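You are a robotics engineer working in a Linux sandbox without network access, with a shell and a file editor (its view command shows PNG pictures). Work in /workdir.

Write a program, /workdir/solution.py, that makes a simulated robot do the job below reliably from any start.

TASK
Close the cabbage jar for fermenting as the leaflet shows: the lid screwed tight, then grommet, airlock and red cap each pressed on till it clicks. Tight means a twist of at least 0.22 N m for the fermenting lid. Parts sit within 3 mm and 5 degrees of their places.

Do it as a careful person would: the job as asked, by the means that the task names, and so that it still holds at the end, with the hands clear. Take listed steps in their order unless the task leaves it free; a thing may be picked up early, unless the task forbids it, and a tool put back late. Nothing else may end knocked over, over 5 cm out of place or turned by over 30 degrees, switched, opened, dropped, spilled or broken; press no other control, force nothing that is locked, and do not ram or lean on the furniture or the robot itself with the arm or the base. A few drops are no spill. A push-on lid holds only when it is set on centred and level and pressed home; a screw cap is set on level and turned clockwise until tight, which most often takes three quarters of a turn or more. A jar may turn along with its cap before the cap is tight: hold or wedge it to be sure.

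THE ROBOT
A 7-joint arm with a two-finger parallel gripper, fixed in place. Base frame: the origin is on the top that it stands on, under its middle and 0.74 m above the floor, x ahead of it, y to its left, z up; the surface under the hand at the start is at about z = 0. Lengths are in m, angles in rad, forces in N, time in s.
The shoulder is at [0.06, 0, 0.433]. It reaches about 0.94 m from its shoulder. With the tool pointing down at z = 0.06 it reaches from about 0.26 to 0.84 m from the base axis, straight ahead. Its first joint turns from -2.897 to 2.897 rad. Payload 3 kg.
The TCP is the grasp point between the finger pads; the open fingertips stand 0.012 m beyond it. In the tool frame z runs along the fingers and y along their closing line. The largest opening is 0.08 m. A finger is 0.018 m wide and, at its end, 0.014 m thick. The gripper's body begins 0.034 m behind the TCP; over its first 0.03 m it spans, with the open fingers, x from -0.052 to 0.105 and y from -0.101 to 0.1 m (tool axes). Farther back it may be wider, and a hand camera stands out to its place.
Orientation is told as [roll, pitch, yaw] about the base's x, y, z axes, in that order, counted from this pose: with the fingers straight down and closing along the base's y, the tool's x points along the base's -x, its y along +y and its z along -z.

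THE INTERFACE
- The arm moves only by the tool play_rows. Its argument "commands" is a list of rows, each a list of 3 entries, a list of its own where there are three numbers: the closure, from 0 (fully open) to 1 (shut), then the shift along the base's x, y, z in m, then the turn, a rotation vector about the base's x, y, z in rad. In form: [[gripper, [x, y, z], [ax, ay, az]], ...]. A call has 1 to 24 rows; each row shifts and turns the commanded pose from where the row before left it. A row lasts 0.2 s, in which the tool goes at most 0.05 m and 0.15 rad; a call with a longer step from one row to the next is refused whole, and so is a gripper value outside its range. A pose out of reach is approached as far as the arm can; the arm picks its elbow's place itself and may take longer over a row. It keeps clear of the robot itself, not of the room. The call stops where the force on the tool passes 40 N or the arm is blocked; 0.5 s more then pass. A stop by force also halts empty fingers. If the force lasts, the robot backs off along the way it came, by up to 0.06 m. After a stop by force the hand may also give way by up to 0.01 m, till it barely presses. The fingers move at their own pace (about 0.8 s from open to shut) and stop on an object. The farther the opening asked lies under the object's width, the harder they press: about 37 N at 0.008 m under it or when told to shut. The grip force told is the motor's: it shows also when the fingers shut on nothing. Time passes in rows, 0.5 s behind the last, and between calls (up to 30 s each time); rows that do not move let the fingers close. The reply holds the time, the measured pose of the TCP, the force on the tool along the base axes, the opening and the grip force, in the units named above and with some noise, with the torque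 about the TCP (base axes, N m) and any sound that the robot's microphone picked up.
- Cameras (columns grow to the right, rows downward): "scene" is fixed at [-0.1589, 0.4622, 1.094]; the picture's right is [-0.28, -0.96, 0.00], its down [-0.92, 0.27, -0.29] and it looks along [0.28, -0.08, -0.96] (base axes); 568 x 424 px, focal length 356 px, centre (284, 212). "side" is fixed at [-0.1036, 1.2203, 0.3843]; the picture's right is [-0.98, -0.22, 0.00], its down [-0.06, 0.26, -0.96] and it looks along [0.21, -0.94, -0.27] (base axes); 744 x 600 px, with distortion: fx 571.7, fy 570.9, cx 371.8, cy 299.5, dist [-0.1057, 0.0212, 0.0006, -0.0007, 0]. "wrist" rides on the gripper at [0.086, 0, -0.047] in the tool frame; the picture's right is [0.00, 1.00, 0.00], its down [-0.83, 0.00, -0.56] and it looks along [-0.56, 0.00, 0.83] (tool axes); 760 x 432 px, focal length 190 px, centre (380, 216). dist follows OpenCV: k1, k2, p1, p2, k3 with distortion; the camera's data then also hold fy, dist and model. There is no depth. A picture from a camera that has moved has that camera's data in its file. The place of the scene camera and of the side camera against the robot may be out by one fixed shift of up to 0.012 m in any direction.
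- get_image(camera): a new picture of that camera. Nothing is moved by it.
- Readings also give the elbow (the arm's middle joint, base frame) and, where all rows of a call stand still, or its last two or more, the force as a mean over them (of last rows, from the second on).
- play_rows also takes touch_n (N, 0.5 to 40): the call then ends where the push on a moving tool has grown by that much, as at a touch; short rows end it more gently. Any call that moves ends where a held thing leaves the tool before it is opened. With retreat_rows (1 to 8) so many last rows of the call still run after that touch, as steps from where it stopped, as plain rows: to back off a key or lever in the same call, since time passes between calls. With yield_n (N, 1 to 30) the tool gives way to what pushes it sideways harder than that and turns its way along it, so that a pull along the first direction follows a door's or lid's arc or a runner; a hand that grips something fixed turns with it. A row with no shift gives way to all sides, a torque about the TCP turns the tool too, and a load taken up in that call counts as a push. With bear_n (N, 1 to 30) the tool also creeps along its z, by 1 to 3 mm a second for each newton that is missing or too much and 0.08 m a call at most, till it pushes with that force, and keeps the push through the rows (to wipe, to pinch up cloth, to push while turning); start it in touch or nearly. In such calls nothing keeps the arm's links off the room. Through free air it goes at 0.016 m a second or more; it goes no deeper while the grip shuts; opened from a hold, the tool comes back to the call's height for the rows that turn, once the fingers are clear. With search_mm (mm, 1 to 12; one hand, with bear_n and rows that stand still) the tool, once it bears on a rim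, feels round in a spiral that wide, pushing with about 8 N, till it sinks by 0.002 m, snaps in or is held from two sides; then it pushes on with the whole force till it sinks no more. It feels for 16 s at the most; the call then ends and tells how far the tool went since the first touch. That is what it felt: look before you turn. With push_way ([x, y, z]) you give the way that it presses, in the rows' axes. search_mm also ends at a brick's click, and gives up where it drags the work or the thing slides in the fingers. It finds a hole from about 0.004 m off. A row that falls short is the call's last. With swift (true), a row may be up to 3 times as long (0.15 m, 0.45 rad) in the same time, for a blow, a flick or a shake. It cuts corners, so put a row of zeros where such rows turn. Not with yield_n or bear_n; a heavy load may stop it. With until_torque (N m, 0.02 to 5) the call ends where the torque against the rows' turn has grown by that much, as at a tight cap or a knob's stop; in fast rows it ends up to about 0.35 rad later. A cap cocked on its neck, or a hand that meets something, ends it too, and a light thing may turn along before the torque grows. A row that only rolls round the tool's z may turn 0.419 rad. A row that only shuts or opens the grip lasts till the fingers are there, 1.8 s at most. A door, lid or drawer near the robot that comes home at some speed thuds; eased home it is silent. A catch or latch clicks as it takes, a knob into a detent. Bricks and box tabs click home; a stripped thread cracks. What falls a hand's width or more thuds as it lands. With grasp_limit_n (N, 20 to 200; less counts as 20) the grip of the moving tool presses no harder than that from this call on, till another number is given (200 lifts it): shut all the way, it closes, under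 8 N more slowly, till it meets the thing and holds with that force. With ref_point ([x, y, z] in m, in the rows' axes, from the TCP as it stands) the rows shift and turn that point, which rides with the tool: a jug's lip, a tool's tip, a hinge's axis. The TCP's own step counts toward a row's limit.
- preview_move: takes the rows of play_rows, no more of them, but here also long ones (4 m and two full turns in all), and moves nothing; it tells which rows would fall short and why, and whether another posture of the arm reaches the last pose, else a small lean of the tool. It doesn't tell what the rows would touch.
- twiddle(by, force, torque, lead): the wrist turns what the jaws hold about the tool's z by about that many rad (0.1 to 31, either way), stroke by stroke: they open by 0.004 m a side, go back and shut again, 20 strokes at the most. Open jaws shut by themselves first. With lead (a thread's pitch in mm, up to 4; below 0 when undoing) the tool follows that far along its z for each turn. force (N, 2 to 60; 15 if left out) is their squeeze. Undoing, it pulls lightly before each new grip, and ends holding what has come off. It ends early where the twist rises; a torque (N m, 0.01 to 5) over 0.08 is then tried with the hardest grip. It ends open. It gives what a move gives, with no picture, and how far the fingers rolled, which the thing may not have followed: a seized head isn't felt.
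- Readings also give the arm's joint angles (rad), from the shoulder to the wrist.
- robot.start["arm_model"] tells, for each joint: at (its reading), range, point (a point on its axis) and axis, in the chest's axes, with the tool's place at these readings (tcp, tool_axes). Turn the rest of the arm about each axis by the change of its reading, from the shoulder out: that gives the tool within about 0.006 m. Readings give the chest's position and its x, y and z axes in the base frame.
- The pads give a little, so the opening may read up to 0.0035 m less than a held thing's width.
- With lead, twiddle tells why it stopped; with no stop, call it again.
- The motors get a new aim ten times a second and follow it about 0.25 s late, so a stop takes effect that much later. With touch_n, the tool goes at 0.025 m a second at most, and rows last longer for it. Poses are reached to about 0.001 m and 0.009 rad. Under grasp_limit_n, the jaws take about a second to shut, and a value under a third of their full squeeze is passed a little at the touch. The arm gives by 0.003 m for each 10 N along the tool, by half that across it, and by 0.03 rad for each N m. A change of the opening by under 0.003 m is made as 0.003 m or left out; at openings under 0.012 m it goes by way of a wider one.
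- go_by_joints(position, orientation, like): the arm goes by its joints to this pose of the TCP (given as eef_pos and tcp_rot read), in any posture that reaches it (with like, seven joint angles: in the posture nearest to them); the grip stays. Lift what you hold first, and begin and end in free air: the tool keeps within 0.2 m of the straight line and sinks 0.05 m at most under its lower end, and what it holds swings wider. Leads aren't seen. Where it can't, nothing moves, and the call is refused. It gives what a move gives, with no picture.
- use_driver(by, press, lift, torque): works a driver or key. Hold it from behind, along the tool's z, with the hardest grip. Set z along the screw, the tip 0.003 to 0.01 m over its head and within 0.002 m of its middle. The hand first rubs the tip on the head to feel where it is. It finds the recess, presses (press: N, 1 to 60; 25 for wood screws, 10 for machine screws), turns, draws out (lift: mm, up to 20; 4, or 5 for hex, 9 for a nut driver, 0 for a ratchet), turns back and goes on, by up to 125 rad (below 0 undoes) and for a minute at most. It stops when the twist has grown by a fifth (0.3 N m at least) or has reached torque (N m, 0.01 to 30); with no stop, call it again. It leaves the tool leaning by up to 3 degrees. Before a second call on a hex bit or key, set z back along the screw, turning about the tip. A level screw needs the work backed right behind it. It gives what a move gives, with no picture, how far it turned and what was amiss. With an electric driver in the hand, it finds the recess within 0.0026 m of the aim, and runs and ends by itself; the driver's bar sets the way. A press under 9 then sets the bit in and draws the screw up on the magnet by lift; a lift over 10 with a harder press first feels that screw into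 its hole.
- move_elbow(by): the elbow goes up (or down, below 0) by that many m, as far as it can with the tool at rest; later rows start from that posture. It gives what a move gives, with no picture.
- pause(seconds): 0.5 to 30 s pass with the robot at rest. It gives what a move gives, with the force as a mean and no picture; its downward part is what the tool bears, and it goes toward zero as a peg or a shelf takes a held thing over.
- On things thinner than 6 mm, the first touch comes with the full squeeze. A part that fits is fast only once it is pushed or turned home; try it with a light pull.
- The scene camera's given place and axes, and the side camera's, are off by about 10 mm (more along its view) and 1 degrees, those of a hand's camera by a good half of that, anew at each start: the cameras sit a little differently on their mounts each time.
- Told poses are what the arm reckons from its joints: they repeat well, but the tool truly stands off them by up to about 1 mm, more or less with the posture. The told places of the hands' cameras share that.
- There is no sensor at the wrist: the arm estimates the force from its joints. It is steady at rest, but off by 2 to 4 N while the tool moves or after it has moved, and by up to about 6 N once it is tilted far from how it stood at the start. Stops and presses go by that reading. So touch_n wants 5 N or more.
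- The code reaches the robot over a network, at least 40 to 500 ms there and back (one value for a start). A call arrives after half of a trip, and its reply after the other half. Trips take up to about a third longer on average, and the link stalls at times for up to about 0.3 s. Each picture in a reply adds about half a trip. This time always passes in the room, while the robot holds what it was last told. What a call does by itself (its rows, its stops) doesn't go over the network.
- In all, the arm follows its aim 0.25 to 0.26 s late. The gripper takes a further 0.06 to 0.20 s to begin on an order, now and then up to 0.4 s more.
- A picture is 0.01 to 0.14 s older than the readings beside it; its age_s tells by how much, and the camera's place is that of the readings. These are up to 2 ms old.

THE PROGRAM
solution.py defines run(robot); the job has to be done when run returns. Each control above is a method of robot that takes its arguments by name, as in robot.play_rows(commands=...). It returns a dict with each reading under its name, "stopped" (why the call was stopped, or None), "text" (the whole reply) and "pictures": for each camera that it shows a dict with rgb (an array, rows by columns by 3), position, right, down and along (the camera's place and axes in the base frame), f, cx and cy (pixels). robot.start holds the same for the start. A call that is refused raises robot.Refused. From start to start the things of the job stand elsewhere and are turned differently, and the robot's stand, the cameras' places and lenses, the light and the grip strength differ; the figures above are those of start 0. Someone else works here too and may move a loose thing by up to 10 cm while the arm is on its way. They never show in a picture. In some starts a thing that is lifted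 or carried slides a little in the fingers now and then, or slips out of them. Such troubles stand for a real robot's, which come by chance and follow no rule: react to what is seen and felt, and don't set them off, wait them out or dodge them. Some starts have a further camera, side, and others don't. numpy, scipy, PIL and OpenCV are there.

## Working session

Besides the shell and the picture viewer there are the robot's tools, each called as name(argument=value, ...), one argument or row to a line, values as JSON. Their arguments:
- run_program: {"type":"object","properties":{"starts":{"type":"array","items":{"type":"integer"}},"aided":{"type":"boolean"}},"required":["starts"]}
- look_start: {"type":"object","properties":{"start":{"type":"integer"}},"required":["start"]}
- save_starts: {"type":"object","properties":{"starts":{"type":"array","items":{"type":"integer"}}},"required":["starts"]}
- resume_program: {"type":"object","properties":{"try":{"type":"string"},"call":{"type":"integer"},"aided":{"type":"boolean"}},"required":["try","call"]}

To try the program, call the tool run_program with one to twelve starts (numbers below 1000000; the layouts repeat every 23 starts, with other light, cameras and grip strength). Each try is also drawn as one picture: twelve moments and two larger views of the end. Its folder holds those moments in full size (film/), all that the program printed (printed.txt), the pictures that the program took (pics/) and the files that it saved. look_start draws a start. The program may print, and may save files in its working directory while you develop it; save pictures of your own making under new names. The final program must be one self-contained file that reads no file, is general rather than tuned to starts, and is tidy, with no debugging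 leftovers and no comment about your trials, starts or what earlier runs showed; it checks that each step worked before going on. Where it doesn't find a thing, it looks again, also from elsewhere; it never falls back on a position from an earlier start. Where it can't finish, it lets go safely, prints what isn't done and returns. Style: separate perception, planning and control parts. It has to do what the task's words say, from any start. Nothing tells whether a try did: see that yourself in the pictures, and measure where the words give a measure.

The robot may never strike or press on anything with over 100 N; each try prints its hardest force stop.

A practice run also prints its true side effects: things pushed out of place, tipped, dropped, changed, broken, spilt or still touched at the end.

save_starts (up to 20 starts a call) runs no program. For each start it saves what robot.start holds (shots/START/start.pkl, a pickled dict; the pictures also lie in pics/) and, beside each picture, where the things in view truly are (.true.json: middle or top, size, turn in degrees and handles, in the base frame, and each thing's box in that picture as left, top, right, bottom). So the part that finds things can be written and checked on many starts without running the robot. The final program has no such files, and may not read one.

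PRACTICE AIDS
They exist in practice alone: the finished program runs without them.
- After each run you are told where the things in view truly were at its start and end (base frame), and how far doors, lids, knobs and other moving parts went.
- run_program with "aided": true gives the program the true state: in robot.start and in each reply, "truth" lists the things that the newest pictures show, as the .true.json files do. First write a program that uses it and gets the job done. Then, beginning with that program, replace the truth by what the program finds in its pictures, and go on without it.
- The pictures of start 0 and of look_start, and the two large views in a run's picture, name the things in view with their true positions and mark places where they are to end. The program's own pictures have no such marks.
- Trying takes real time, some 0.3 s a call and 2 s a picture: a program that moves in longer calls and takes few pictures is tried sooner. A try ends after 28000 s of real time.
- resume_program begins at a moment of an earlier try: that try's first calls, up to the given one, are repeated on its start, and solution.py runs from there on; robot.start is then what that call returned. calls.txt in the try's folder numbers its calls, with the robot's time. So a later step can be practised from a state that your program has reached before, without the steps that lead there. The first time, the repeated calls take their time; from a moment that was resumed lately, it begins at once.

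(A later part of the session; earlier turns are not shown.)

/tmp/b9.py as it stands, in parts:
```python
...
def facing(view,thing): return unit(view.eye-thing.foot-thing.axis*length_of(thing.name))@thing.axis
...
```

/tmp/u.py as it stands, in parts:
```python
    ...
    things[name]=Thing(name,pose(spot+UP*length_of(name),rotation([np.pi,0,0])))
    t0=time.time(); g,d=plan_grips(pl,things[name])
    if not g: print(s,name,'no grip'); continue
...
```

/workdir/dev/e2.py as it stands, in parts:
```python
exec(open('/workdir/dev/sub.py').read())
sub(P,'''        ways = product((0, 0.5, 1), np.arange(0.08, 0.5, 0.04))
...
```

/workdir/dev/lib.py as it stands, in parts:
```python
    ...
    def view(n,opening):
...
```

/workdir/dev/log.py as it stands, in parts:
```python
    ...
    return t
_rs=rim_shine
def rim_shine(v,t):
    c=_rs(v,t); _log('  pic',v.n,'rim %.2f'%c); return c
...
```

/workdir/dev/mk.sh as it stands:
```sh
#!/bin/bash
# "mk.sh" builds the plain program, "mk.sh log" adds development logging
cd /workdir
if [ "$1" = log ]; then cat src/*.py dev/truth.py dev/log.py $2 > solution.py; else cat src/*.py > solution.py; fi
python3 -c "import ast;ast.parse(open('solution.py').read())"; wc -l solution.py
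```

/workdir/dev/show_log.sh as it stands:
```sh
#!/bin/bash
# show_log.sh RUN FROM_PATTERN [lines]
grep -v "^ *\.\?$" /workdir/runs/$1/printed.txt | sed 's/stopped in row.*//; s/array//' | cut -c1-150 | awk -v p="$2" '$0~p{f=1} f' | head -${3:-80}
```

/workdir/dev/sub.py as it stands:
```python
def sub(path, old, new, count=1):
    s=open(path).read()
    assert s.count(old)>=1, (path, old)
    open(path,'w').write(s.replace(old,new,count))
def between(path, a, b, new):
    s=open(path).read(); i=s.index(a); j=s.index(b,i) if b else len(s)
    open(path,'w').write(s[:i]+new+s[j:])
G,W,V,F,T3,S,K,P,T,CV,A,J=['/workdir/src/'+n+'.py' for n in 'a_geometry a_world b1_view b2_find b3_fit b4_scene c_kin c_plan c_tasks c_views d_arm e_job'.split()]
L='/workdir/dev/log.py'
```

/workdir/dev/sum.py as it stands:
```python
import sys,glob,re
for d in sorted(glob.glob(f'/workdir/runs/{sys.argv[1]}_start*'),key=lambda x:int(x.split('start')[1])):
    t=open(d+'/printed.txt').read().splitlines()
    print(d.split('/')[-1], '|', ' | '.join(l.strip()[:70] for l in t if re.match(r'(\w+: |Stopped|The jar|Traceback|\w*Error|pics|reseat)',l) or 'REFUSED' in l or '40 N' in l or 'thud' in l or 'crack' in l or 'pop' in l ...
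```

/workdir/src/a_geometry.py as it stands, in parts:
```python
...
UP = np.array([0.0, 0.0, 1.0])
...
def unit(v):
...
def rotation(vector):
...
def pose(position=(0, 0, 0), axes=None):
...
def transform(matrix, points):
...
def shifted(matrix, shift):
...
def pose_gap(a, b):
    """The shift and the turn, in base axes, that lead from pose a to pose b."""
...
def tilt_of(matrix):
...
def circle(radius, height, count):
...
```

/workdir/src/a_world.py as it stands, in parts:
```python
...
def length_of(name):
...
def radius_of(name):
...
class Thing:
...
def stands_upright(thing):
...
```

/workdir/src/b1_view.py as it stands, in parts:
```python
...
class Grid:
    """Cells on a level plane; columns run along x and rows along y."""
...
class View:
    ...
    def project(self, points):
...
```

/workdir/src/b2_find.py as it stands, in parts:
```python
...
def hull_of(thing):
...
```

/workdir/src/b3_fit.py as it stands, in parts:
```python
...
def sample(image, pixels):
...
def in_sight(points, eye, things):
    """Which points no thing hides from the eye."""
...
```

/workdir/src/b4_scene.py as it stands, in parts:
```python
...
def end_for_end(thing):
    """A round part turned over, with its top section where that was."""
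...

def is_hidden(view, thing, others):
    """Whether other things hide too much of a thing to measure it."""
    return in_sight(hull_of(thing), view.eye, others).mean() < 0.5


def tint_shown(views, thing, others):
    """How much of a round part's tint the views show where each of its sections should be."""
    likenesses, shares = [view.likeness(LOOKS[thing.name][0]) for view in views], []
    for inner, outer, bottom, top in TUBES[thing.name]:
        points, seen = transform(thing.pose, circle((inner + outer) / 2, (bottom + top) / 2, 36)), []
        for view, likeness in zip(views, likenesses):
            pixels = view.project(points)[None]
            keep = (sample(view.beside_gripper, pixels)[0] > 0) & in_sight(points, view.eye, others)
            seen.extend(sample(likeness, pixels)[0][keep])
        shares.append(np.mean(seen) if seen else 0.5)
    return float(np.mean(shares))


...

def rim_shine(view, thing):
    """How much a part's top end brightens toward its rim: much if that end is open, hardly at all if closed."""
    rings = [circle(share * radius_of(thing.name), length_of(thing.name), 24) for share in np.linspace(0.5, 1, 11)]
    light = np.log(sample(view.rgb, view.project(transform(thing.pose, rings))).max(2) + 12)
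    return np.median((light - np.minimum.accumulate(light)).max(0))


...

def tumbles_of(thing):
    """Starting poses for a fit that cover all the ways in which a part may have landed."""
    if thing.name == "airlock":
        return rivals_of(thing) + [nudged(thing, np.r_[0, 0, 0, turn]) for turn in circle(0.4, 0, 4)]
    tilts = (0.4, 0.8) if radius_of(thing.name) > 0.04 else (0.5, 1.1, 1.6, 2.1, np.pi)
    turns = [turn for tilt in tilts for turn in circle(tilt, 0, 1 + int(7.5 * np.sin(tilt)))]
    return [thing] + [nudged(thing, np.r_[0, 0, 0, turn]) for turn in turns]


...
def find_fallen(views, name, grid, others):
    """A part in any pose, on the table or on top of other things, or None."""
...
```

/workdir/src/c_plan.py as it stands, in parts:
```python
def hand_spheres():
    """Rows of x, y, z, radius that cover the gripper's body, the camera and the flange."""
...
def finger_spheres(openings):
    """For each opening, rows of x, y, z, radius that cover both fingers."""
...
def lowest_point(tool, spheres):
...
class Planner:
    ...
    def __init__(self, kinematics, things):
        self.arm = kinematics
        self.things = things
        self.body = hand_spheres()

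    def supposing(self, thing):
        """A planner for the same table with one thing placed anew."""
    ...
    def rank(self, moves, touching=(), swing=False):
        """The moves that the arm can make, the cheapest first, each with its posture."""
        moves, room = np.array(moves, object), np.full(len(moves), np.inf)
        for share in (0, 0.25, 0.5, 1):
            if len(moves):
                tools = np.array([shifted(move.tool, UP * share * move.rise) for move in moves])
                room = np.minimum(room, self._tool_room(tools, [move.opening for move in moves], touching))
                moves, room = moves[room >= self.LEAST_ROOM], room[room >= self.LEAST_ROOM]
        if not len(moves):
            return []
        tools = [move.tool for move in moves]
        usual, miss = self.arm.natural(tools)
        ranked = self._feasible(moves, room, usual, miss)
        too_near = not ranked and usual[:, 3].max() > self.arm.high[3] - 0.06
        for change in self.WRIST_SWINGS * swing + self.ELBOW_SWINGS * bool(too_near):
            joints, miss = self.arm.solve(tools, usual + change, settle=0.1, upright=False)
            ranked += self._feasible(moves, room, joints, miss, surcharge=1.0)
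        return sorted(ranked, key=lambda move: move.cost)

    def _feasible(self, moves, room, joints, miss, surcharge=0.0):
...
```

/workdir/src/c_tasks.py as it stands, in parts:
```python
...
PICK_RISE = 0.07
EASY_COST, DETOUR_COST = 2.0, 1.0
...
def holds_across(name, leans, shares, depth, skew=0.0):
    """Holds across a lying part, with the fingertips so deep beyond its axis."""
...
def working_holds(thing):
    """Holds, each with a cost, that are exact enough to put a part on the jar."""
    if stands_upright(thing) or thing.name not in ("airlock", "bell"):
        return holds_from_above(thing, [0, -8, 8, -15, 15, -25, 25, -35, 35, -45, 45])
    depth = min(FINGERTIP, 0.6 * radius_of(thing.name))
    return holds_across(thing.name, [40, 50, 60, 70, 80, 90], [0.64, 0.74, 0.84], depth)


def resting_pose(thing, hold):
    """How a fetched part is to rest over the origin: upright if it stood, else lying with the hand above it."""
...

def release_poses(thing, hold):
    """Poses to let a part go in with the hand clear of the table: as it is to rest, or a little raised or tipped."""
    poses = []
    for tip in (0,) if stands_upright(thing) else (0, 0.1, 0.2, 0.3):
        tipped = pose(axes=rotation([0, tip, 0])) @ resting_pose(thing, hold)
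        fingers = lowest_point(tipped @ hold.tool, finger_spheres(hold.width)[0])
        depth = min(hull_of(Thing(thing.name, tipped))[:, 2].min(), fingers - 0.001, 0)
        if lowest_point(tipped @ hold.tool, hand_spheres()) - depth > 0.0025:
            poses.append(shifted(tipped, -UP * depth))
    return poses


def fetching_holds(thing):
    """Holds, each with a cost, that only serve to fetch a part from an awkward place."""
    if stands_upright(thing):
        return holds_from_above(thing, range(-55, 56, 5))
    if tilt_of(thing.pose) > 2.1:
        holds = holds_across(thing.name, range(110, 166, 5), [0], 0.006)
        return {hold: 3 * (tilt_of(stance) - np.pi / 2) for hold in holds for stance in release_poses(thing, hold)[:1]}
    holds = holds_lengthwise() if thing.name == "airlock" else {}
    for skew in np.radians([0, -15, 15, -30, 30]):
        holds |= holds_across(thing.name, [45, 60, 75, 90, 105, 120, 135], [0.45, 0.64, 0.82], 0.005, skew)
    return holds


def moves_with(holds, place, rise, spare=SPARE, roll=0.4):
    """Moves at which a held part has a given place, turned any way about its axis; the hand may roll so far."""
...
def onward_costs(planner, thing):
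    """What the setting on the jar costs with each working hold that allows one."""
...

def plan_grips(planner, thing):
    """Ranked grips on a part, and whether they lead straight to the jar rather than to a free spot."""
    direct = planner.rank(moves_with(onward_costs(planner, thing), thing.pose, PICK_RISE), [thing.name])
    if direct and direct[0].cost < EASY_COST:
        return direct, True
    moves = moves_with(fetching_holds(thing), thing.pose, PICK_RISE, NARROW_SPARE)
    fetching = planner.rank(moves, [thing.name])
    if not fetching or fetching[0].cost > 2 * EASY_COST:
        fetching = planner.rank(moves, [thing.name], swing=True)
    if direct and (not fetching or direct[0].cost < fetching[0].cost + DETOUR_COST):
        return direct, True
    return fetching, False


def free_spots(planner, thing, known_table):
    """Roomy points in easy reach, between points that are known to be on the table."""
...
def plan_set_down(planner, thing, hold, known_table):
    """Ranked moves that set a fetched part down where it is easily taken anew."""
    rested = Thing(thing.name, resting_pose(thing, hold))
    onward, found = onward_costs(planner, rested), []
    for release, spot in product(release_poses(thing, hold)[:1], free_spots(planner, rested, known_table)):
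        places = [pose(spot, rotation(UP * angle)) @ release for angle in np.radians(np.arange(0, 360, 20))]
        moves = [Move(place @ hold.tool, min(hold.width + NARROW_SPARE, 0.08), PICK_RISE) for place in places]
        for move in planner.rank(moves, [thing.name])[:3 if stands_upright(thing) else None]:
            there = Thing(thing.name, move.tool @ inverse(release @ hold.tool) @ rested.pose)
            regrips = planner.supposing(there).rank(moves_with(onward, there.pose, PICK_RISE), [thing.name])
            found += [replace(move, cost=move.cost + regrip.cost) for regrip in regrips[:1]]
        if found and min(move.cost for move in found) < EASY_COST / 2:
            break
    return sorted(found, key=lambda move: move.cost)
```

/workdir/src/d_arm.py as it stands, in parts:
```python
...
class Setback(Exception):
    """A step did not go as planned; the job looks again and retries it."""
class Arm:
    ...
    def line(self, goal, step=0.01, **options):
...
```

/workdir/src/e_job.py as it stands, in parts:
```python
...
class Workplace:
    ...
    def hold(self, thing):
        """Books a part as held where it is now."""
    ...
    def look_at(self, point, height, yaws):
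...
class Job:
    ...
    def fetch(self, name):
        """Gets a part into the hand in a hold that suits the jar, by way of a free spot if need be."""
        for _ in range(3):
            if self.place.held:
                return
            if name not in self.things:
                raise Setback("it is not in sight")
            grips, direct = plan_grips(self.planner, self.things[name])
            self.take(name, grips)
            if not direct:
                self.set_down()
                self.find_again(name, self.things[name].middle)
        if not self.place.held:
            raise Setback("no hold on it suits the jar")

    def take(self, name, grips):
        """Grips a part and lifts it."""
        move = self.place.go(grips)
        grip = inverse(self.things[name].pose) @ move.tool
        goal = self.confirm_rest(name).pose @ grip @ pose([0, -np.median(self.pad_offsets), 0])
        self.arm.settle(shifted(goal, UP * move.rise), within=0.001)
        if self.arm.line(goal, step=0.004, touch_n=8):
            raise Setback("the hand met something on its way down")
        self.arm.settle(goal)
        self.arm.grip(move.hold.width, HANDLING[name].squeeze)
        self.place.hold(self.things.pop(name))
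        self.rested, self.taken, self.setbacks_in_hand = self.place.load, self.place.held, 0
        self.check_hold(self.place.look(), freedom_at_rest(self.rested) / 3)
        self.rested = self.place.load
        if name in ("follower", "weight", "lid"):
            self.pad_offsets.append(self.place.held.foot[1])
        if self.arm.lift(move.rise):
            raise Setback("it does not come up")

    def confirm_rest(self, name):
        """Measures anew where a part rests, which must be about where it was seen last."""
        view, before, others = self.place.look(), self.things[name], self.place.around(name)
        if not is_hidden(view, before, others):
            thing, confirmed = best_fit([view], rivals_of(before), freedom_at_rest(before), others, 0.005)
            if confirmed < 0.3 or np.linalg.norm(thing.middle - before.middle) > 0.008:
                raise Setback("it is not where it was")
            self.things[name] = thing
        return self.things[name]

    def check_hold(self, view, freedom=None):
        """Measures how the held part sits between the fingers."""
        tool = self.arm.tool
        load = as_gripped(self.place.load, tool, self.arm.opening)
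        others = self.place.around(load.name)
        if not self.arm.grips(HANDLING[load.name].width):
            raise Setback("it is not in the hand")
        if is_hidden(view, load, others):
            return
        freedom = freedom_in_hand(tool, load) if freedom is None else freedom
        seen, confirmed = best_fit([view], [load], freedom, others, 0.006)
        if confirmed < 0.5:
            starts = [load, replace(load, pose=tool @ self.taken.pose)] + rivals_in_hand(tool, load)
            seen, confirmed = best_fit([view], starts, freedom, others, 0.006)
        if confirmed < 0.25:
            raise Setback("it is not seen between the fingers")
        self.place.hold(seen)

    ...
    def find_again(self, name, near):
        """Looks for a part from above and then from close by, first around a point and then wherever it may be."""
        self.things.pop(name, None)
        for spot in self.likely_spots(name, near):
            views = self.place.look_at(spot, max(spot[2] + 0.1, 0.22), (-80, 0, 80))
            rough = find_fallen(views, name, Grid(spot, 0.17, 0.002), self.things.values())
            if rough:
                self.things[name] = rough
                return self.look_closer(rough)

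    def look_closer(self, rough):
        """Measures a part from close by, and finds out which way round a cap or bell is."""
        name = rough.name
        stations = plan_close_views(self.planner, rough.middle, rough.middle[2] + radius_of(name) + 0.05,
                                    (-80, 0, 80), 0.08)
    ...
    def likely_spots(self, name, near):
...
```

```bash
cd /workdir; cat > /tmp/e.py <<'E'
exec(open('/workdir/dev/sub.py').read())
between(S,'def rim_shine(','def tumbles_of(','''def unevenness(view, thing):
    """How much the light varies from the middle of a part's top end outward: hardly at all if that end is closed."""
    rings = [circle(share * radius_of(thing.name), length_of(thing.name), 24) for share in np.linspace(0.2, 0.7, 11)]
    light = np.log(sample(view.rgb, view.project(transform(thing.pose, rings))).max(2) + 12)
    return np.median(np.ptp(light, axis=0))


def right_way_round(views, thing):
    """A cap or bell, whose two ends have the same outline, with its closed end as its top."""
    seen = max(thing, end_for_end(thing), key=lambda choice: max(facing(view, choice) for view in views))
    is_open = any(unevenness(view, seen) > 0.13 for view in views if facing(view, seen) > 0.6)
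    return end_for_end(seen) if is_open else seen


''')
between(S,'def is_hidden(','def tint_shown(','''def facing(view, thing):
    """How squarely a view looks at a round part's top end: 1 from over it, 0 edge on, -1 from under it."""
    return unit(view.eye - transform(thing.pose, UP * length_of(thing.name))) @ thing.axis


def is_measurable(view, thing, others):
    """Whether other things leave enough of a thing in sight; small flat parts must not be seen edge on."""
    edge_on = thing.name in ("grommet", "cap") and abs(facing(view, thing)) < 0.2
    return in_sight(hull_of(thing), view.eye, others).mean() >= 0.5 and not edge_on


''')
sub(J,"if not is_hidden(view, before, others):","if is_measurable(view, before, others):")
sub(J,"if is_hidden(view, load, others):","if not is_measurable(view, load, others):")
sub(L,"_rs=rim_shine\ndef rim_shine","_rs=unevenness\ndef unevenness")
between(T,'def release_poses(','def fetching_holds(','''def release_pose(thing, hold):
    """The cost and pose of letting a part go with the hand clear of the table: as it is to rest, raised or tipped."""
    options = []
    for tip in (0,) if stands_upright(thing) else (0, 0.1, 0.2, 0.3):
        tipped = pose(axes=rotation([0, tip, 0])) @ resting_pose(thing, hold)
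        bottom, tool = min(hull_of(Thing(thing.name, tipped))[:, 2].min(), 0), tipped @ hold.tool
        depth = min(bottom, lowest_point(tool, finger_spheres(hold.width)[0]) - 0.001,
                    lowest_point(tool, hand_spheres()) - 0.0025)
        options.append((3 * tip + 300 * (bottom - depth), shifted(tipped, -UP * depth)))
    return min(options, key=lambda option: option[0])


''')
sub(T,'''        holds = holds_across(thing.name, range(110, 166, 5), [0], 0.006)
        return {hold: 3 * (tilt_of(stance) - np.pi / 2) for hold in holds for stance in release_poses(thing, hold)[:1]}
''','''        return {hold: release_pose(thing, hold)[0] for hold in holds_across(thing.name, range(110, 166, 5), [0], 0.006)}
''')
sub(T,'''    return holds_across(thing.name, [40, 50, 60, 70, 80, 90], [0.64, 0.74, 0.84], depth)''',
'''    shares = [0.64, 0.74, 0.84] if thing.name == "airlock" else [1.0]
    return holds_across(thing.name, [40, 50, 60, 70, 80, 90], shares, depth)''')
sub(T,'''    onward, found = onward_costs(planner, rested), []
    for release, spot in product(release_poses(thing, hold)[:1], free_spots(planner, rested, known_table)):
''','''    onward, release, found = onward_costs(planner, rested), release_pose(thing, hold)[1], []
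    for spot in free_spots(planner, rested, known_table):
''')
sub(T,'''            found += [replace(move, cost=move.cost + regrip.cost) for regrip in regrips[:1]]
''','''            found.append(replace(move, cost=move.cost + (regrips[0].cost if regrips else 10 * EASY_COST)))
''')
sub(T,'''def plan_grips(planner, thing):
    """Ranked grips on a part, and whether they lead straight to the jar rather than to a free spot."""
    direct = planner.rank(moves_with(onward_costs(planner, thing), thing.pose, PICK_RISE), [thing.name])
    if direct and direct[0].cost < EASY_COST:
''','''def plan_grips(planner, thing, fetched):
    """Ranked grips on a part, and whether they lead straight to the jar rather than to a free spot."""
    direct = planner.rank(moves_with(onward_costs(planner, thing), thing.pose, PICK_RISE), [thing.name])
    if direct and (fetched or direct[0].cost < EASY_COST):
''')
sub(J,'''        for _ in range(3):
            if self.place.held:
                return
            if name not in self.things:
                raise Setback("it is not in sight")
            grips, direct = plan_grips(self.planner, self.things[name])''','''        for detours in range(3):
            if self.place.held:
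                return
            if name not in self.things:
                raise Setback("it is not in sight")
            grips, direct = plan_grips(self.planner, self.things[name], fetched=detours > 0)''')
sub(J,'''        if self.arm.line(goal, step=0.004, touch_n=8):
            raise''','''        if self.arm.line(goal, step=0.004, touch_n=8):
            self.planner.bumps.append(goal)
            raise''')
sub(P,'''        self.body = hand_spheres()
''','''        self.body = hand_spheres()
        self.bumps = []  # tool poses on the way to which the hand met something unseen
''')
sub(P,'''        return sorted(ranked, key=lambda move: move.cost)
''','''        for move, bump in product(ranked, self.bumps):
            shift, turn = pose_gap(move.tool, bump)
            move.cost += 5 * np.exp(-shift @ shift / 0.06 ** 2 - turn @ turn / 0.8 ** 2)
        return sorted(ranked, key=lambda move: move.cost)
''')
between(J,'''        for spot in self.likely_spots(name, near):''','''    def look_closer''','''        for spot in self.likely_spots(name, near):
            with suppress(Setback):
                views = self.place.look_at(spot, max(spot[2] + 0.1, 0.22), (-80, 0, 80))
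                rough = find_fallen(views, name, Grid(spot, 0.17, 0.002), self.things.values())
                if rough:
                    self.things[name] = rough
                    self.look_closer(rough)
            if name in self.things:
                return

''')
E
python3 /tmp/e.py; sed -i 's/plan_grips(pl,things\[name\])/plan_grips(pl,things[name],False)/' /tmp/u.py; python3 /tmp/u.py 1 18; dev/mk.sh log dev/probe_fall.py
```

```text
1 grommet False cost 0.60 lean 25 camera z -0.42 | set cost 3.05 tilt 101 lean 54 | True cost 1.77 lean 45 camera z 0.71 2.7s
1 cap False cost 0.37 lean 25 camera z -0.42 | set cost 3.47 tilt 96 lean 59 | True cost 1.82 lean 55 camera z 0.82 3.4s
1 bell False cost 0.23 lean 65 camera z 0.91 | set cost 0.46 tilt 90 lean 25 | True cost 0.00 lean 0 camera z 0.00 1.8s
18 grommet False cost 0.60 lean 25 camera z -0.42 | set cost 3.05 tilt 101 lean 54 | True cost 1.81 lean 45 camera z 0.71 3.6s
18 cap False cost 0.37 lean 25 camera z -0.42 | set cost 3.38 tilt 96 lean 59 | True cost 1.82 lean 55 camera z 0.82 4.0s
18 bell False cost 0.15 lean 65 camera z 0.91 | set cost 0.46 tilt 90 lean 25 | True cost 0.01 lean 0 camera z 0.00 1.8s
2048 solution.py
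```

run_program(
  starts=[19,21,18,16,2,4],
  aided=true,
)

```text
start 19: the program ran to its end; ended at 1173 s after 737 calls; force stops 0; side effects: none; picture: runs/057_start19/film.png
truly, at the start (base frame, m): cabbage jar middle [0.315, 0.314, 0.075], turned -93.0 degrees; cabbage follower middle [0.116, 0.279, 0.023], turned 26.0 degrees; stoneware weight middle [0.186, 0.509, 0.014], turned 169.0 degrees; jar gasket middle [0.359, 0.58, 0.018], turned -70.0 degrees; airlock bell middle [0.479, -0.129, 0.018], turned -89.0 degrees; fermenting lid middle [0.504, 0.356, 0.019], turned 87.0 degrees; lid grommet middle [0.484, -0.028, 0.009], turned -43.0 degrees; airlock body middle [0.327, 0.143, 0.018], turned 9.0 degrees; airlock cap middle [0.46, -0.062, 0.006], turned 99.0 degrees; gasket rest middle [0.359, 0.58, 0.008], turned -70.0 degrees
truly, at the end (base frame, m): cabbage jar middle [0.315, 0.313, 0.075], turned -95.0 degrees; cabbage follower middle [0.316, 0.313, 0.115], turned -16.0 degrees; stoneware weight middle [0.317, 0.313, 0.111], turned -102.0 degrees; jar gasket middle [0.315, 0.313, 0.132], turned -71.0 degrees; airlock bell middle [0.315, 0.312, 0.208], turned -146.0 degrees; fermenting lid middle [0.315, 0.313, 0.153], turned 105.0 degrees; lid grommet middle [0.315, 0.313, 0.171], turned 110.0 degrees; airlock body middle [0.315, 0.313, 0.201], turned -29.0 degrees; airlock cap middle [0.315, 0.313, 0.239], turned 112.0 degrees; airlock block middle [0.232, 0.088, 0.012], turned -110.0 degrees
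] tilt 0/0 w 0.0408
  pic 99 stack airlock conf [0.68] moved [0.3 0.1 0. ] err [1.2 1.9 0. ] tilt 0/0
let_go t 1138.4 [0.3156 0.3143 0.2509]
inspect cap t 1141.5 [0.3157 0.3151 0.2777]
  pic 101 fit cap 1 conf 0.84 moved [-0.3 -1.5 -0.2] err [ 0.9  0.4 -0.2] tilt 0/0 w 0.0797
press_home cap t 1153.5 [0.3159 0.3154 0.3047]
   HEARD snap t 1164.3 [0.3162, 0.3152, 0.257] [-1.0, -0.9, 1.7]
   stop t 1164.3 [0.3162, 0.3152, 0.257] [-1.0, -0.9, 1.7] stopped in row 8: the force on the tool changed by as much as was aske
The jar is closed.
withdraw t 1166.4 [0.3156 0.3146 0.2873]
pics 101 calls 636
                                                                                                                                                                                                                                                                                                                                                                                                                                                                                                                                                                                                                                                                                                                                                                                                                                                                                                                                                                                                                                                                                                                                                                                                                                                                                                                                                                                                                                                                                                                                                                                                                                                                                                                                                                                                                                                                          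                                                                                                  .

start 21: the program ran to its end; ended at 1121 s after 717 calls; force stops 0; side effects: none; picture: runs/057_start21/film.png
truly, at the start (base frame, m): cabbage jar middle [0.12, 0.424, 0.075], turned 45.0 degrees; cabbage follower middle [0.34, 0.545, 0.023], turned 152.0 degrees; stoneware weight middle [0.107, 0.779, 0.014], turned -63.0 degrees; jar gasket middle [0.338, 0.778, 0.018], turned -74.0 degrees; airlock bell middle [0.369, 0.012, 0.018], turned -138.0 degrees; fermenting lid middle [0.37, 0.26, 0.019], turned -90.0 degrees; lid grommet middle [0.268, 0.109, 0.009], turned -78.0 degrees; airlock body middle [0.278, 0.399, 0.018], turned 73.0 degrees; airlock cap middle [0.343, 0.128, 0.006], turned 89.0 degrees; airlock block middle [0.21, 0.24, 0.012], turned -90.0 degrees
truly, at the end (base frame, m): cabbage jar middle [0.121, 0.422, 0.075], turned 39.0 degrees; cabbage follower middle [0.121, 0.422, 0.115], turned 167.0 degrees; stoneware weight middle [0.121, 0.422, 0.111], turned -78.0 degrees; jar gasket middle [0.12, 0.422, 0.132], turned -106.0 degrees; airlock bell middle [0.12, 0.422, 0.208], turned -117.0 degrees; fermenting lid middle [0.121, 0.422, 0.153], turned -5.0 degrees; lid grommet middle [0.121, 0.422, 0.171], turned 148.0 degrees; airlock body middle [0.121, 0.422, 0.201], turned 79.0 degrees; airlock cap middle [0.121, 0.422, 0.239], turned 50.0 degrees; airlock block middle [0.21, 0.24, 0.012], turned -90.0 degrees
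tilt 0/1 w 0.0411
  pic 100 stack airlock conf [0.68] moved [0.  0.2 0. ] err [-0.8 -1.1  0. ] tilt 0/0
let_go t 1074.7 [0.1206 0.4236 0.2547]
inspect cap t 1077.5 [0.1205 0.4233 0.2802]
  pic 102 fit cap 1 conf 0.82 moved [-0.2  1.7 -1.3] err [-1.   0.6 -1.3] tilt 0/0 w 0.0801
press_home cap t 1095.9 [0.1202 0.4214 0.3048]
   HEARD snap t 1110.7 [0.12, 0.4212, 0.2568] [-0.6, -1.5, 0.6]
   stop t 1110.7 [0.12, 0.4212, 0.2568] [-0.6, -1.5, 0.6] stopped in row 9: the force on the tool changed by as much as was aske
The jar is closed.
withdraw t 1112.5 [0.1204 0.4211 0.2869]
pics 102 calls 615
                                                                                                                                                                                                                                                                                                                                                                                                                                                                                                                                                                                                                                                                                                                                                                                                                                                                                                                                                                                                                                                                                                                                                                                                                                                                                                                                                                                                                                                                                                                                                                                                                                                                                                                                                                                                                                                                          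                                                                                                  .

start 18: the program ran to its end; ended at 1528 s after 865 calls; force stops 1, the hardest at 40 N; side effects: none; picture: runs/057_start18/film.png
truly, at the start (base frame, m): cabbage jar middle [0.353, -0.09, 0.075], turned 144.0 degrees; cabbage follower middle [0.565, 0.129, 0.023], turned -103.0 degrees; stoneware weight middle [0.473, 0.311, 0.014], turned -81.0 degrees; jar gasket middle [0.691, -0.084, 0.018], turned -166.0 degrees; airlock bell middle [0.028, -0.218, 0.018], turned -110.0 degrees; fermenting lid middle [0.281, -0.303, 0.019], turned 110.0 degrees; lid grommet middle [0.459, -0.227, 0.009], turned 1.0 degrees; airlock body middle [0.326, 0.128, 0.018], turned 148.0 degrees; airlock cap middle [0.067, -0.322, 0.006], turned -3.0 degrees; sauerkraut leaflet middle [0.399, -0.51, 0.133], turned -130.0 degrees; airlock block middle [0.177, -0.191, 0.012], turned -135.0 degrees
truly, at the end (base frame, m): cabbage jar middle [0.353, -0.09, 0.075], turned 142.0 degrees; cabbage follower middle [0.353, -0.09, 0.115], turned -136.0 degrees; stoneware weight middle [0.354, -0.09, 0.111], turned -144.0 degrees; jar gasket middle [0.353, -0.09, 0.132], turned 80.0 degrees; airlock bell middle [0.352, -0.09, 0.208], turned -48.0 degrees; fermenting lid middle [0.353, -0.09, 0.153], turned -42.0 degrees; lid grommet middle [0.353, -0.09, 0.171], turned 3.0 degrees; airlock body middle [0.353, -0.09, 0.201], turned 118.0 degrees; airlock cap middle [0.353, -0.09, 0.239], turned 61.0 degrees; airlock block middle [0.177, -0.191, 0.012], turned -135.0 degrees

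  pic 132 stack airlock conf [0.64] moved [0.2 0.1 0. ] err [0.8 0.5 0. ] tilt 0/0
let_go t 1491.6 [ 0.3544 -0.0904  0.2539]
inspect cap t 1494.8 [ 0.3551 -0.0906  0.2799]
  pic 134 fit cap 1 conf 0.85 moved [-0.9  0.1 -0.5] err [-0.1  0.6 -0.5] tilt 1/0 w 0.0798
press_home cap t 1505.0 [ 0.354  -0.0892  0.3045]
   HEARD snap t 1518.5 [0.3537, -0.0892, 0.2569] [-0.1, -0.4, -0.4]
   stop t 1518.5 [0.3537, -0.0892, 0.2569] [-0.1, -0.4, -0.4] stopped in row 6: the force on the tool changed by as much as was aske
The jar is closed.
withdraw t 1520.7 [ 0.3535 -0.0889  0.2871]
pics 134 calls 731
                                                                                                                                                                                                                                                                                                                                                                                                                                                                                                                                                                                                                                                                                                                                                                                                                                                                                                                                                                                                                                                                                                                                                                                                                                                                                                                                                                                                                                                                                                                                                                                                                                                                                                                                                                                                                                                                           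                                                                                                 .

start 16: the program ran to its end; ended at 1299 s after 844 calls; force stops 0; side effects: none; picture: runs/057_start16/film.png
truly, at the start (base frame, m): cabbage jar middle [0.343, -0.195, 0.075], turned -14.0 degrees; cabbage follower middle [0.261, 0.049, 0.023], turned -170.0 degrees; stoneware weight middle [0.204, 0.201, 0.014], turned 27.0 degrees; jar gasket middle [0.545, 0.02, 0.018], turned -124.0 degrees; airlock bell middle [0.24, -0.548, 0.018], turned 114.0 degrees; fermenting lid middle [0.32, -0.435, 0.019], turned 101.0 degrees; lid grommet middle [0.208, -0.247, 0.009], turned 110.0 degrees; airlock body middle [0.187, -0.56, 0.018], turned 2.0 degrees; airlock cap middle [0.489, -0.538, 0.006], turned -121.0 degrees; airlock block middle [0.184, -0.425, 0.012], turned -93.0 degrees
truly, at the end (base frame, m): cabbage jar middle [0.342, -0.194, 0.075], turned -21.0 degrees; cabbage follower middle [0.342, -0.194, 0.115], turned 144.0 degrees; stoneware weight middle [0.342, -0.194, 0.111], turned -50.0 degrees; jar gasket middle [0.342, -0.193, 0.132], turned 30.0 degrees; airlock bell middle [0.342, -0.194, 0.208], turned 74.0 degrees; fermenting lid middle [0.342, -0.194, 0.153], turned -65.0 degrees; lid grommet middle [0.342, -0.194, 0.171], turned 82.0 degrees; airlock body middle [0.342, -0.194, 0.201], turned 15.0 degrees; airlock cap middle [0.342, -0.195, 0.239], turned -117.0 degrees
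 pic 126 stack airlock conf [0.65] moved [-0.2 -0.2  0. ] err [-0.  -1.7  0. ] tilt 0/0
let_go t 1265.6 [ 0.3426 -0.1951  0.2523]
inspect cap t 1268.5 [ 0.3426 -0.1952  0.2784]
  pic 128 fit cap 1 conf 0.86 moved [-0.4  0.8 -0.8] err [-0.4 -1.  -0.8] tilt 1/0 w 0.0800
press_home cap t 1277.9 [ 0.3416 -0.1953  0.3046]
   HEARD snap t 1288.6 [0.3431, -0.1966, 0.2566] [1.4, -1.6, 0.8]
   stop t 1288.6 [0.3431, -0.1966, 0.2566] [1.4, -1.6, 0.8] stopped in row 9: the force on the tool changed by as much as was aske
The jar is closed.
withdraw t 1290.4 [ 0.3419 -0.1956  0.2859]
pics 128 calls 716
                                                                                                                                                                                                                                                                                                                                                                                                                                                                                                                                                                                                                                                                                                                                                                                                                                                                                                                                                                                                                                                                                                                                                                                                                                                                                                                                                                                                                                                                                                                                                                                                                                                                                                                                                                                                                                                                          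                                                                                                  .

start 2: the program ran to its end; ended at 1416 s after 956 calls; force stops 0; side effects: none; picture: runs/057_start2/film.png
truly, at the start (base frame, m): cabbage jar middle [0.416, -0.09, 0.075], turned 156.0 degrees; cabbage follower middle [0.578, 0.126, 0.023], turned 92.0 degrees; stoneware weight middle [0.196, 0.075, 0.014], turned -142.0 degrees; jar gasket middle [0.34, 0.185, 0.018], turned -61.0 degrees; airlock bell middle [0.699, -0.471, 0.018], turned 60.0 degrees; fermenting lid middle [0.714, -0.143, 0.019], turned -30.0 degrees; lid grommet middle [0.67, -0.371, 0.009], turned 143.0 degrees; airlock body middle [0.829, -0.305, 0.018], turned -45.0 degrees; airlock cap middle [0.621, -0.052, 0.006], turned -153.0 degrees; gasket rest middle [0.34, 0.185, 0.008], turned -61.0 degrees; airlock block middle [0.615, -0.247, 0.012], turned -45.0 degrees
truly, at the end (base frame, m): cabbage jar middle [0.415, -0.09, 0.075], turned 156.0 degrees; cabbage follower middle [0.416, -0.09, 0.115], turned -89.0 degrees; stoneware weight middle [0.416, -0.09, 0.111], turned -94.0 degrees; jar gasket middle [0.415, -0.09, 0.132], turned -174.0 degrees; airlock bell middle [0.417, -0.09, 0.208], turned -116.0 degrees; fermenting lid middle [0.415, -0.09, 0.153], turned -29.0 degrees; lid grommet middle [0.415, -0.09, 0.171], turned -78.0 degrees; airlock body middle [0.415, -0.09, 0.201], turned -34.0 degrees; airlock cap middle [0.415, -0.09, 0.239], turned -117.0 degrees

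  pic 141 stack airlock conf [0.66] moved [ 0.  -0.1  0. ] err [ 1.9 -0.   0. ] tilt 0/0
let_go t 1386.5 [ 0.4153 -0.0902  0.2485]
inspect cap t 1389.3 [ 0.4157 -0.0904  0.2748]
  pic 143 fit cap 1 conf 0.84 moved [-0.3  0.6 -1.9] err [ 1.6  0.6 -1.9] tilt 0/0 w 0.0797
press_home cap t 1397.8 [ 0.4168 -0.0898  0.3047]
   HEARD snap t 1407.5 [0.4174, -0.0898, 0.2571] [0.4, 0.6, 2.6]
   stop t 1407.5 [0.4174, -0.0898, 0.2571] [0.4, 0.6, 2.6] stopped in row 8: the force on the tool changed by as much as was aske
The jar is closed.
withdraw t 1409.5 [ 0.4167 -0.0895  0.2863]
pics 143 calls 813
                                                                                                                                                                                                                                                                                                                                                                                                                                                                                                                                                                                                                                                                                                                                                                                                                                                                                                                                                                                                                                                                                                                                                                                                                                                                                                                                                                                                                                                                                                                                                                                                                                                                                                                                                                                                                                                                           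                                                                                                 .

start 4: the program ran to its end; ended at 989 s after 494 calls; force stops 0; side effects: none; picture: runs/057_start4/film.png
truly, at the start (base frame, m): cabbage jar middle [0.424, 0.144, 0.075], turned 98.0 degrees; cabbage follower middle [0.197, 0.18, 0.023], turned -114.0 degrees; stoneware weight middle [0.251, 0.387, 0.014], turned -7.0 degrees; jar gasket middle [0.473, 0.382, 0.018], turned -70.0 degrees; airlock bell middle [0.223, -0.32, 0.018], turned 30.0 degrees; fermenting lid middle [0.407, -0.058, 0.019], turned 52.0 degrees; lid grommet middle [0.368, -0.192, 0.009], turned -51.0 degrees; airlock body middle [0.21, 0.044, 0.018], turned -62.0 degrees; airlock cap middle [0.286, -0.247, 0.006], turned 24.0 degrees; airlock block middle [0.26, -0.11, 0.012], turned -90.0 degrees; sauerkraut leaflet middle [0.644, -0.053, 0.133], turned -89.0 degrees
truly, at the end (base frame, m): cabbage jar middle [0.423, 0.144, 0.075], turned 93.0 degrees; cabbage follower middle [0.423, 0.144, 0.115], turned -35.0 degrees; stoneware weight middle [0.422, 0.144, 0.111], turned 138.0 degrees; jar gasket middle [0.422, 0.144, 0.132], turned -132.0 degrees; airlock bell middle [0.223, -0.32, 0.018], turned 30.0 degrees; fermenting lid middle [0.423, 0.144, 0.153], turned 27.0 degrees; lid grommet middle [0.423, 0.144, 0.171], turned -3.0 degrees; airlock body middle [0.458, 0.237, 0.039], turned -18.0 degrees; airlock cap middle [0.286, -0.247, 0.006], turned 24.0 degrees; sauerkraut leaflet middle [0.644, -0.053, 0.133], turned -89.0 degrees
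wn t 933.8 [0.4268 0.14   0.5193]
airlock: the arm finds no way there
recover airlock t 933.8 [0.4268 0.14   0.5193]
set_down t 937.7 [0.4263 0.1407 0.5687]
airlock: the arm finds no way there
Stopped: the airlock did not get to its place. Not done: airlock, bell, cap.
withdraw t 937.7 [0.4263 0.1407 0.5687]
set_down t 941.6 [0.4268 0.1407 0.6185]
   stop t 973.3 [0.427, 0.1402, 0.2411] [1.4, 0.5, 3.8] stopped in row 8: the force on the tool changed by as much as was aske
let_go t 973.3 [0.427  0.1402 0.2411]
   HEARD thud t 978.5 [0.4267, 0.1406, 0.3118] [-0.2, -0.5, 1.6]
pics 70 calls 424
                                                                                                                                                                                                                                                                                                                                                                                                                                                                                                                                                                                                                                                                                                                                                                                                                                                                                                                                                                                                                                                                                                                                                                                                                                                                                                                                                                                                                                                                                                                                                                                                                                                                                                                                                                                                                                                                          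                                                                                                  .
```

```bash
cd /workdir; python3 dev/sum.py 057 | cut -c1-900; dev/show_log.sh 057_start4 "take airlock" 70 | cut -c1-140; grep -B6 -A3 "40 N" runs/057_start18/printed.txt | cut -c1-150
```

```text
057_start2 | grommet: it is not in the hand | HEARD thud t 553.7 [0.5229, 0.1022, 0.1412] [-0.3, -0.1, 1.1] | grommet: FORCED DROP | grommet: it is not in the hand | airlock: it is not where it was | airlock: FORCED DROP | HEARD thud t 1061.3 [0.5299, 0.1047, 0.1501] [-1.3, -0.2, 0.2] | bell: FORCED DROP | cap: FORCED DROP | The jar is closed. | pics 143 calls 813
057_start4 | HEARD thud t 573.1 [0.2826, 0.3858, 0.1404] [-0.8, 0.3, 1.5] | grommet: FORCED DROP | airlock: it is not seen between the fingers | airlock: it is not seen between the fingers | airlock: the arm finds no way there | airlock: the arm finds no way there | airlock: the arm finds no way there | airlock: the arm finds no way there | airlock: the arm finds no way there | airlock: the arm finds no way there | Stopped: the airlock did not get to its place. Not done: airlock, bell | HEARD thud t 978.5 [0.4267, 0.1406, 0.3118] [-0.2, -0.5, 1.6] | pics 70 calls 424
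057_start16 | HEARD thud t 550.1 [0.3244, -0.4047, 0.1426] [-0.4, -1.9, 0.0] | grommet: FORCED DROP | airlock: FORCED DROP | HEARD thud t 1046.1 [0.3479, -0.4081, 0.148] [0.1, -1.6, -0.3] | bell: FORCED DROP | HEARD thud t 1184.8 [0.3224, -0.4024, 0.1391] [0.0, -1.4, -1.8] | cap: FORCED DROP | The jar is closed. | pics 128 calls 716
057_start18 | stop t 325.8 [0.3524, -0.0894, 0.1741] [0.8, -1.8, -1.7] stopped in ro | HEARD thud t 439.2 [0.5272, 0.101, 0.1421] [-1.9, -0.9, -1.6] | grommet: FORCED DROP | grommet: the hand met something on its way down | airlock: FORCED DROP | HEARD thud t 1139.5 [0.5324, 0.1054, 0.1501] [-1.2, -0.3, -3.2] | bell: FORCED DROP | HEARD thud t 1399.8 [0.5267, 0.1014, 0.1386] [-1.1, -2.7, -1.7] | cap: FORCED DROP | The jar is closed. | pics 134 calls 731
057_start19 | follower: it has slipped out of the fingers | HEARD thud t 510.6 [0.1808, 0.4849, 0.1409] [-0.9, 0.1, -0.4] | grommet: FORCED DROP | HEARD thud t 696.3 [0.1778, 0.4635, 0.1483] [-0.1, 0.4, -1.6] | airlock: FORCED DROP | HEARD thud t 877.0 [0.1832, 0.4868, 0.1494] [-0.9, 0.1, -1.4] | bell: FORCED DROP | HEARD thud t 1040.4 [0.18, 0.483, 0.1389] [-0.6, -1.1, -0.9] | cap: FORCED DROP | The jar is closed. | pics 101 calls 636
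057_start21 | HEARD thud t 412.5 [0.3877, 0.3095, 0.1404] [-3.4, -1.1, 1.9] | grommet: FORCED DROP | airlock: it has slipped out of the fingers | bell: FORCED DROP | HEARD thud t 880.2 [0.3632, 0.3639, 0.1364] [-0.1, -2.0, 0.4] | cap: FORCED DROP | The jar is closed. | pics 102 calls 615
take airlock t 858.0 [0.4231 0.1456 0.2233]
  pic 68 fit airlock 2 conf 0.81 moved [-0.3  0.8  0. ] err [-0.   0.6 -0.2] tilt 90/90 w 0.0644
  pic 69 fit airlock 1 conf 0.08 moved [-0.9 -1.   0. ] err [16.1  1.6 -0.2] tilt 90/91 w 0.0345
  pic 69 fit airlock 8 conf 0.25 moved [-7.9 -8.   0.1] err [ 9.1 -5.4 -0.1] tilt 90/91 w 0.0345
airlock: it is not seen between the fingers
recover airlock t 897.3 [0.2261 0.0203 0.0232]
set_on_jar airlock t 901.5 [0.2256 0.0199 0.0726]
  pic 70 fit airlock 1 conf 0.25 moved [ 2.3 -0.8 -0.4] err [ -3.7 -15.7   5.6] tilt 4/29 w 0.0345
  pic 70 fit airlock 8 conf 0.24 moved [ 3.8 11.6  2.5] err [-2.3 -3.3  8.5] tilt 30/29 w 0.0345
airlock: it is not seen between the fingers
recover airlock t 914.4 [0.427  0.1406 0.27  ]
set_down t 918.7 [0.4262 0.1404 0.3196]
airlock: the arm finds no way there
recover airlock t 918.7 [0.4262 0.1404 0.3196]
set_down t 922.4 [0.4262 0.1405 0.3701]
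airlock: the arm finds no way there
recover airlock t 922.4 [0.4262 0.1405 0.3701]
set_down t 926.2 [0.4267 0.1401 0.4201]
airlock: the arm finds no way there
recover airlock t 926.2 [0.4267 0.1401 0.4201]
set_down t 929.9 [0.4267 0.1403 0.4698]
airlock: the arm finds no way there
recover airlock t 929.9 [0.4267 0.1403 0.4698]
set_down t 933.8 [0.4268 0.14   0.5193]
airlock: the arm finds no way there
recover airlock t 933.8 [0.4268 0.14   0.5193]
set_down t 937.7 [0.4263 0.1407 0.5687]
airlock: the arm finds no way there
Stopped: the airlock did not get to its place. Not done: airlock, bell, cap.
withdraw t 937.7 [0.4263 0.1407 0.5687]
set_down t 941.6 [0.4268 0.1407 0.6185]
   stop t 973.3 [0.427, 0.1402, 0.2411] [1.4, 0.5, 3.8] 
let_go t 973.3 [0.427  0.1402 0.2411]
   HEARD thud t 978.5 [0.4267, 0.1406, 0.3118] [-0.2, -0.5, 1.6]
pics 70 calls 424
   stop t 302.2 [0.3536, -0.0901, 0.1791] [2.5, 2.1, -2.2] stopped in row 6: the force on the tool changed by as much as was aske
let_go t 302.2 [ 0.3536 -0.0901  0.1791]
inspect lid t 306.0 [ 0.3522 -0.0901  0.2118]
  pic 35 fit lid 1 conf 0.53 moved [ 0.7  0.3 -0.4] err [-0.   0.8 -0.8] tilt 0/0 w 0.0798
  pic 35 fit lid 9 conf 0.57 moved [-0.  0. -0.] err [-0.   0.8 -0.8] tilt 0/0 w 0.0798
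screw_lid t 316.1 [ 0.4037 -0.1022  0.2373]
   stop t 325.8 [0.3524, -0.0894, 0.1741] [0.8, -1.8, -1.7] stopped in row 12: the force on the tool passed its limit at 40 N (the
   stop t 357.9 [0.353, -0.09, 0.1702] [0.2, -2.4, -0.1] stopped in row 5: the force on the tool changed by as much as was aske
   stop t 386.6 [0.353, -0.0903, 0.1711] [-0.6, -0.1, -0.4] the twist at the wrist rose to the torque asked for
   stop t 388.8 [0.3532, -0.0901, 0.1682] [-0.1, -0.5, -0.1] stopped in row 7: the force on the tool changed by as much as was aske
```

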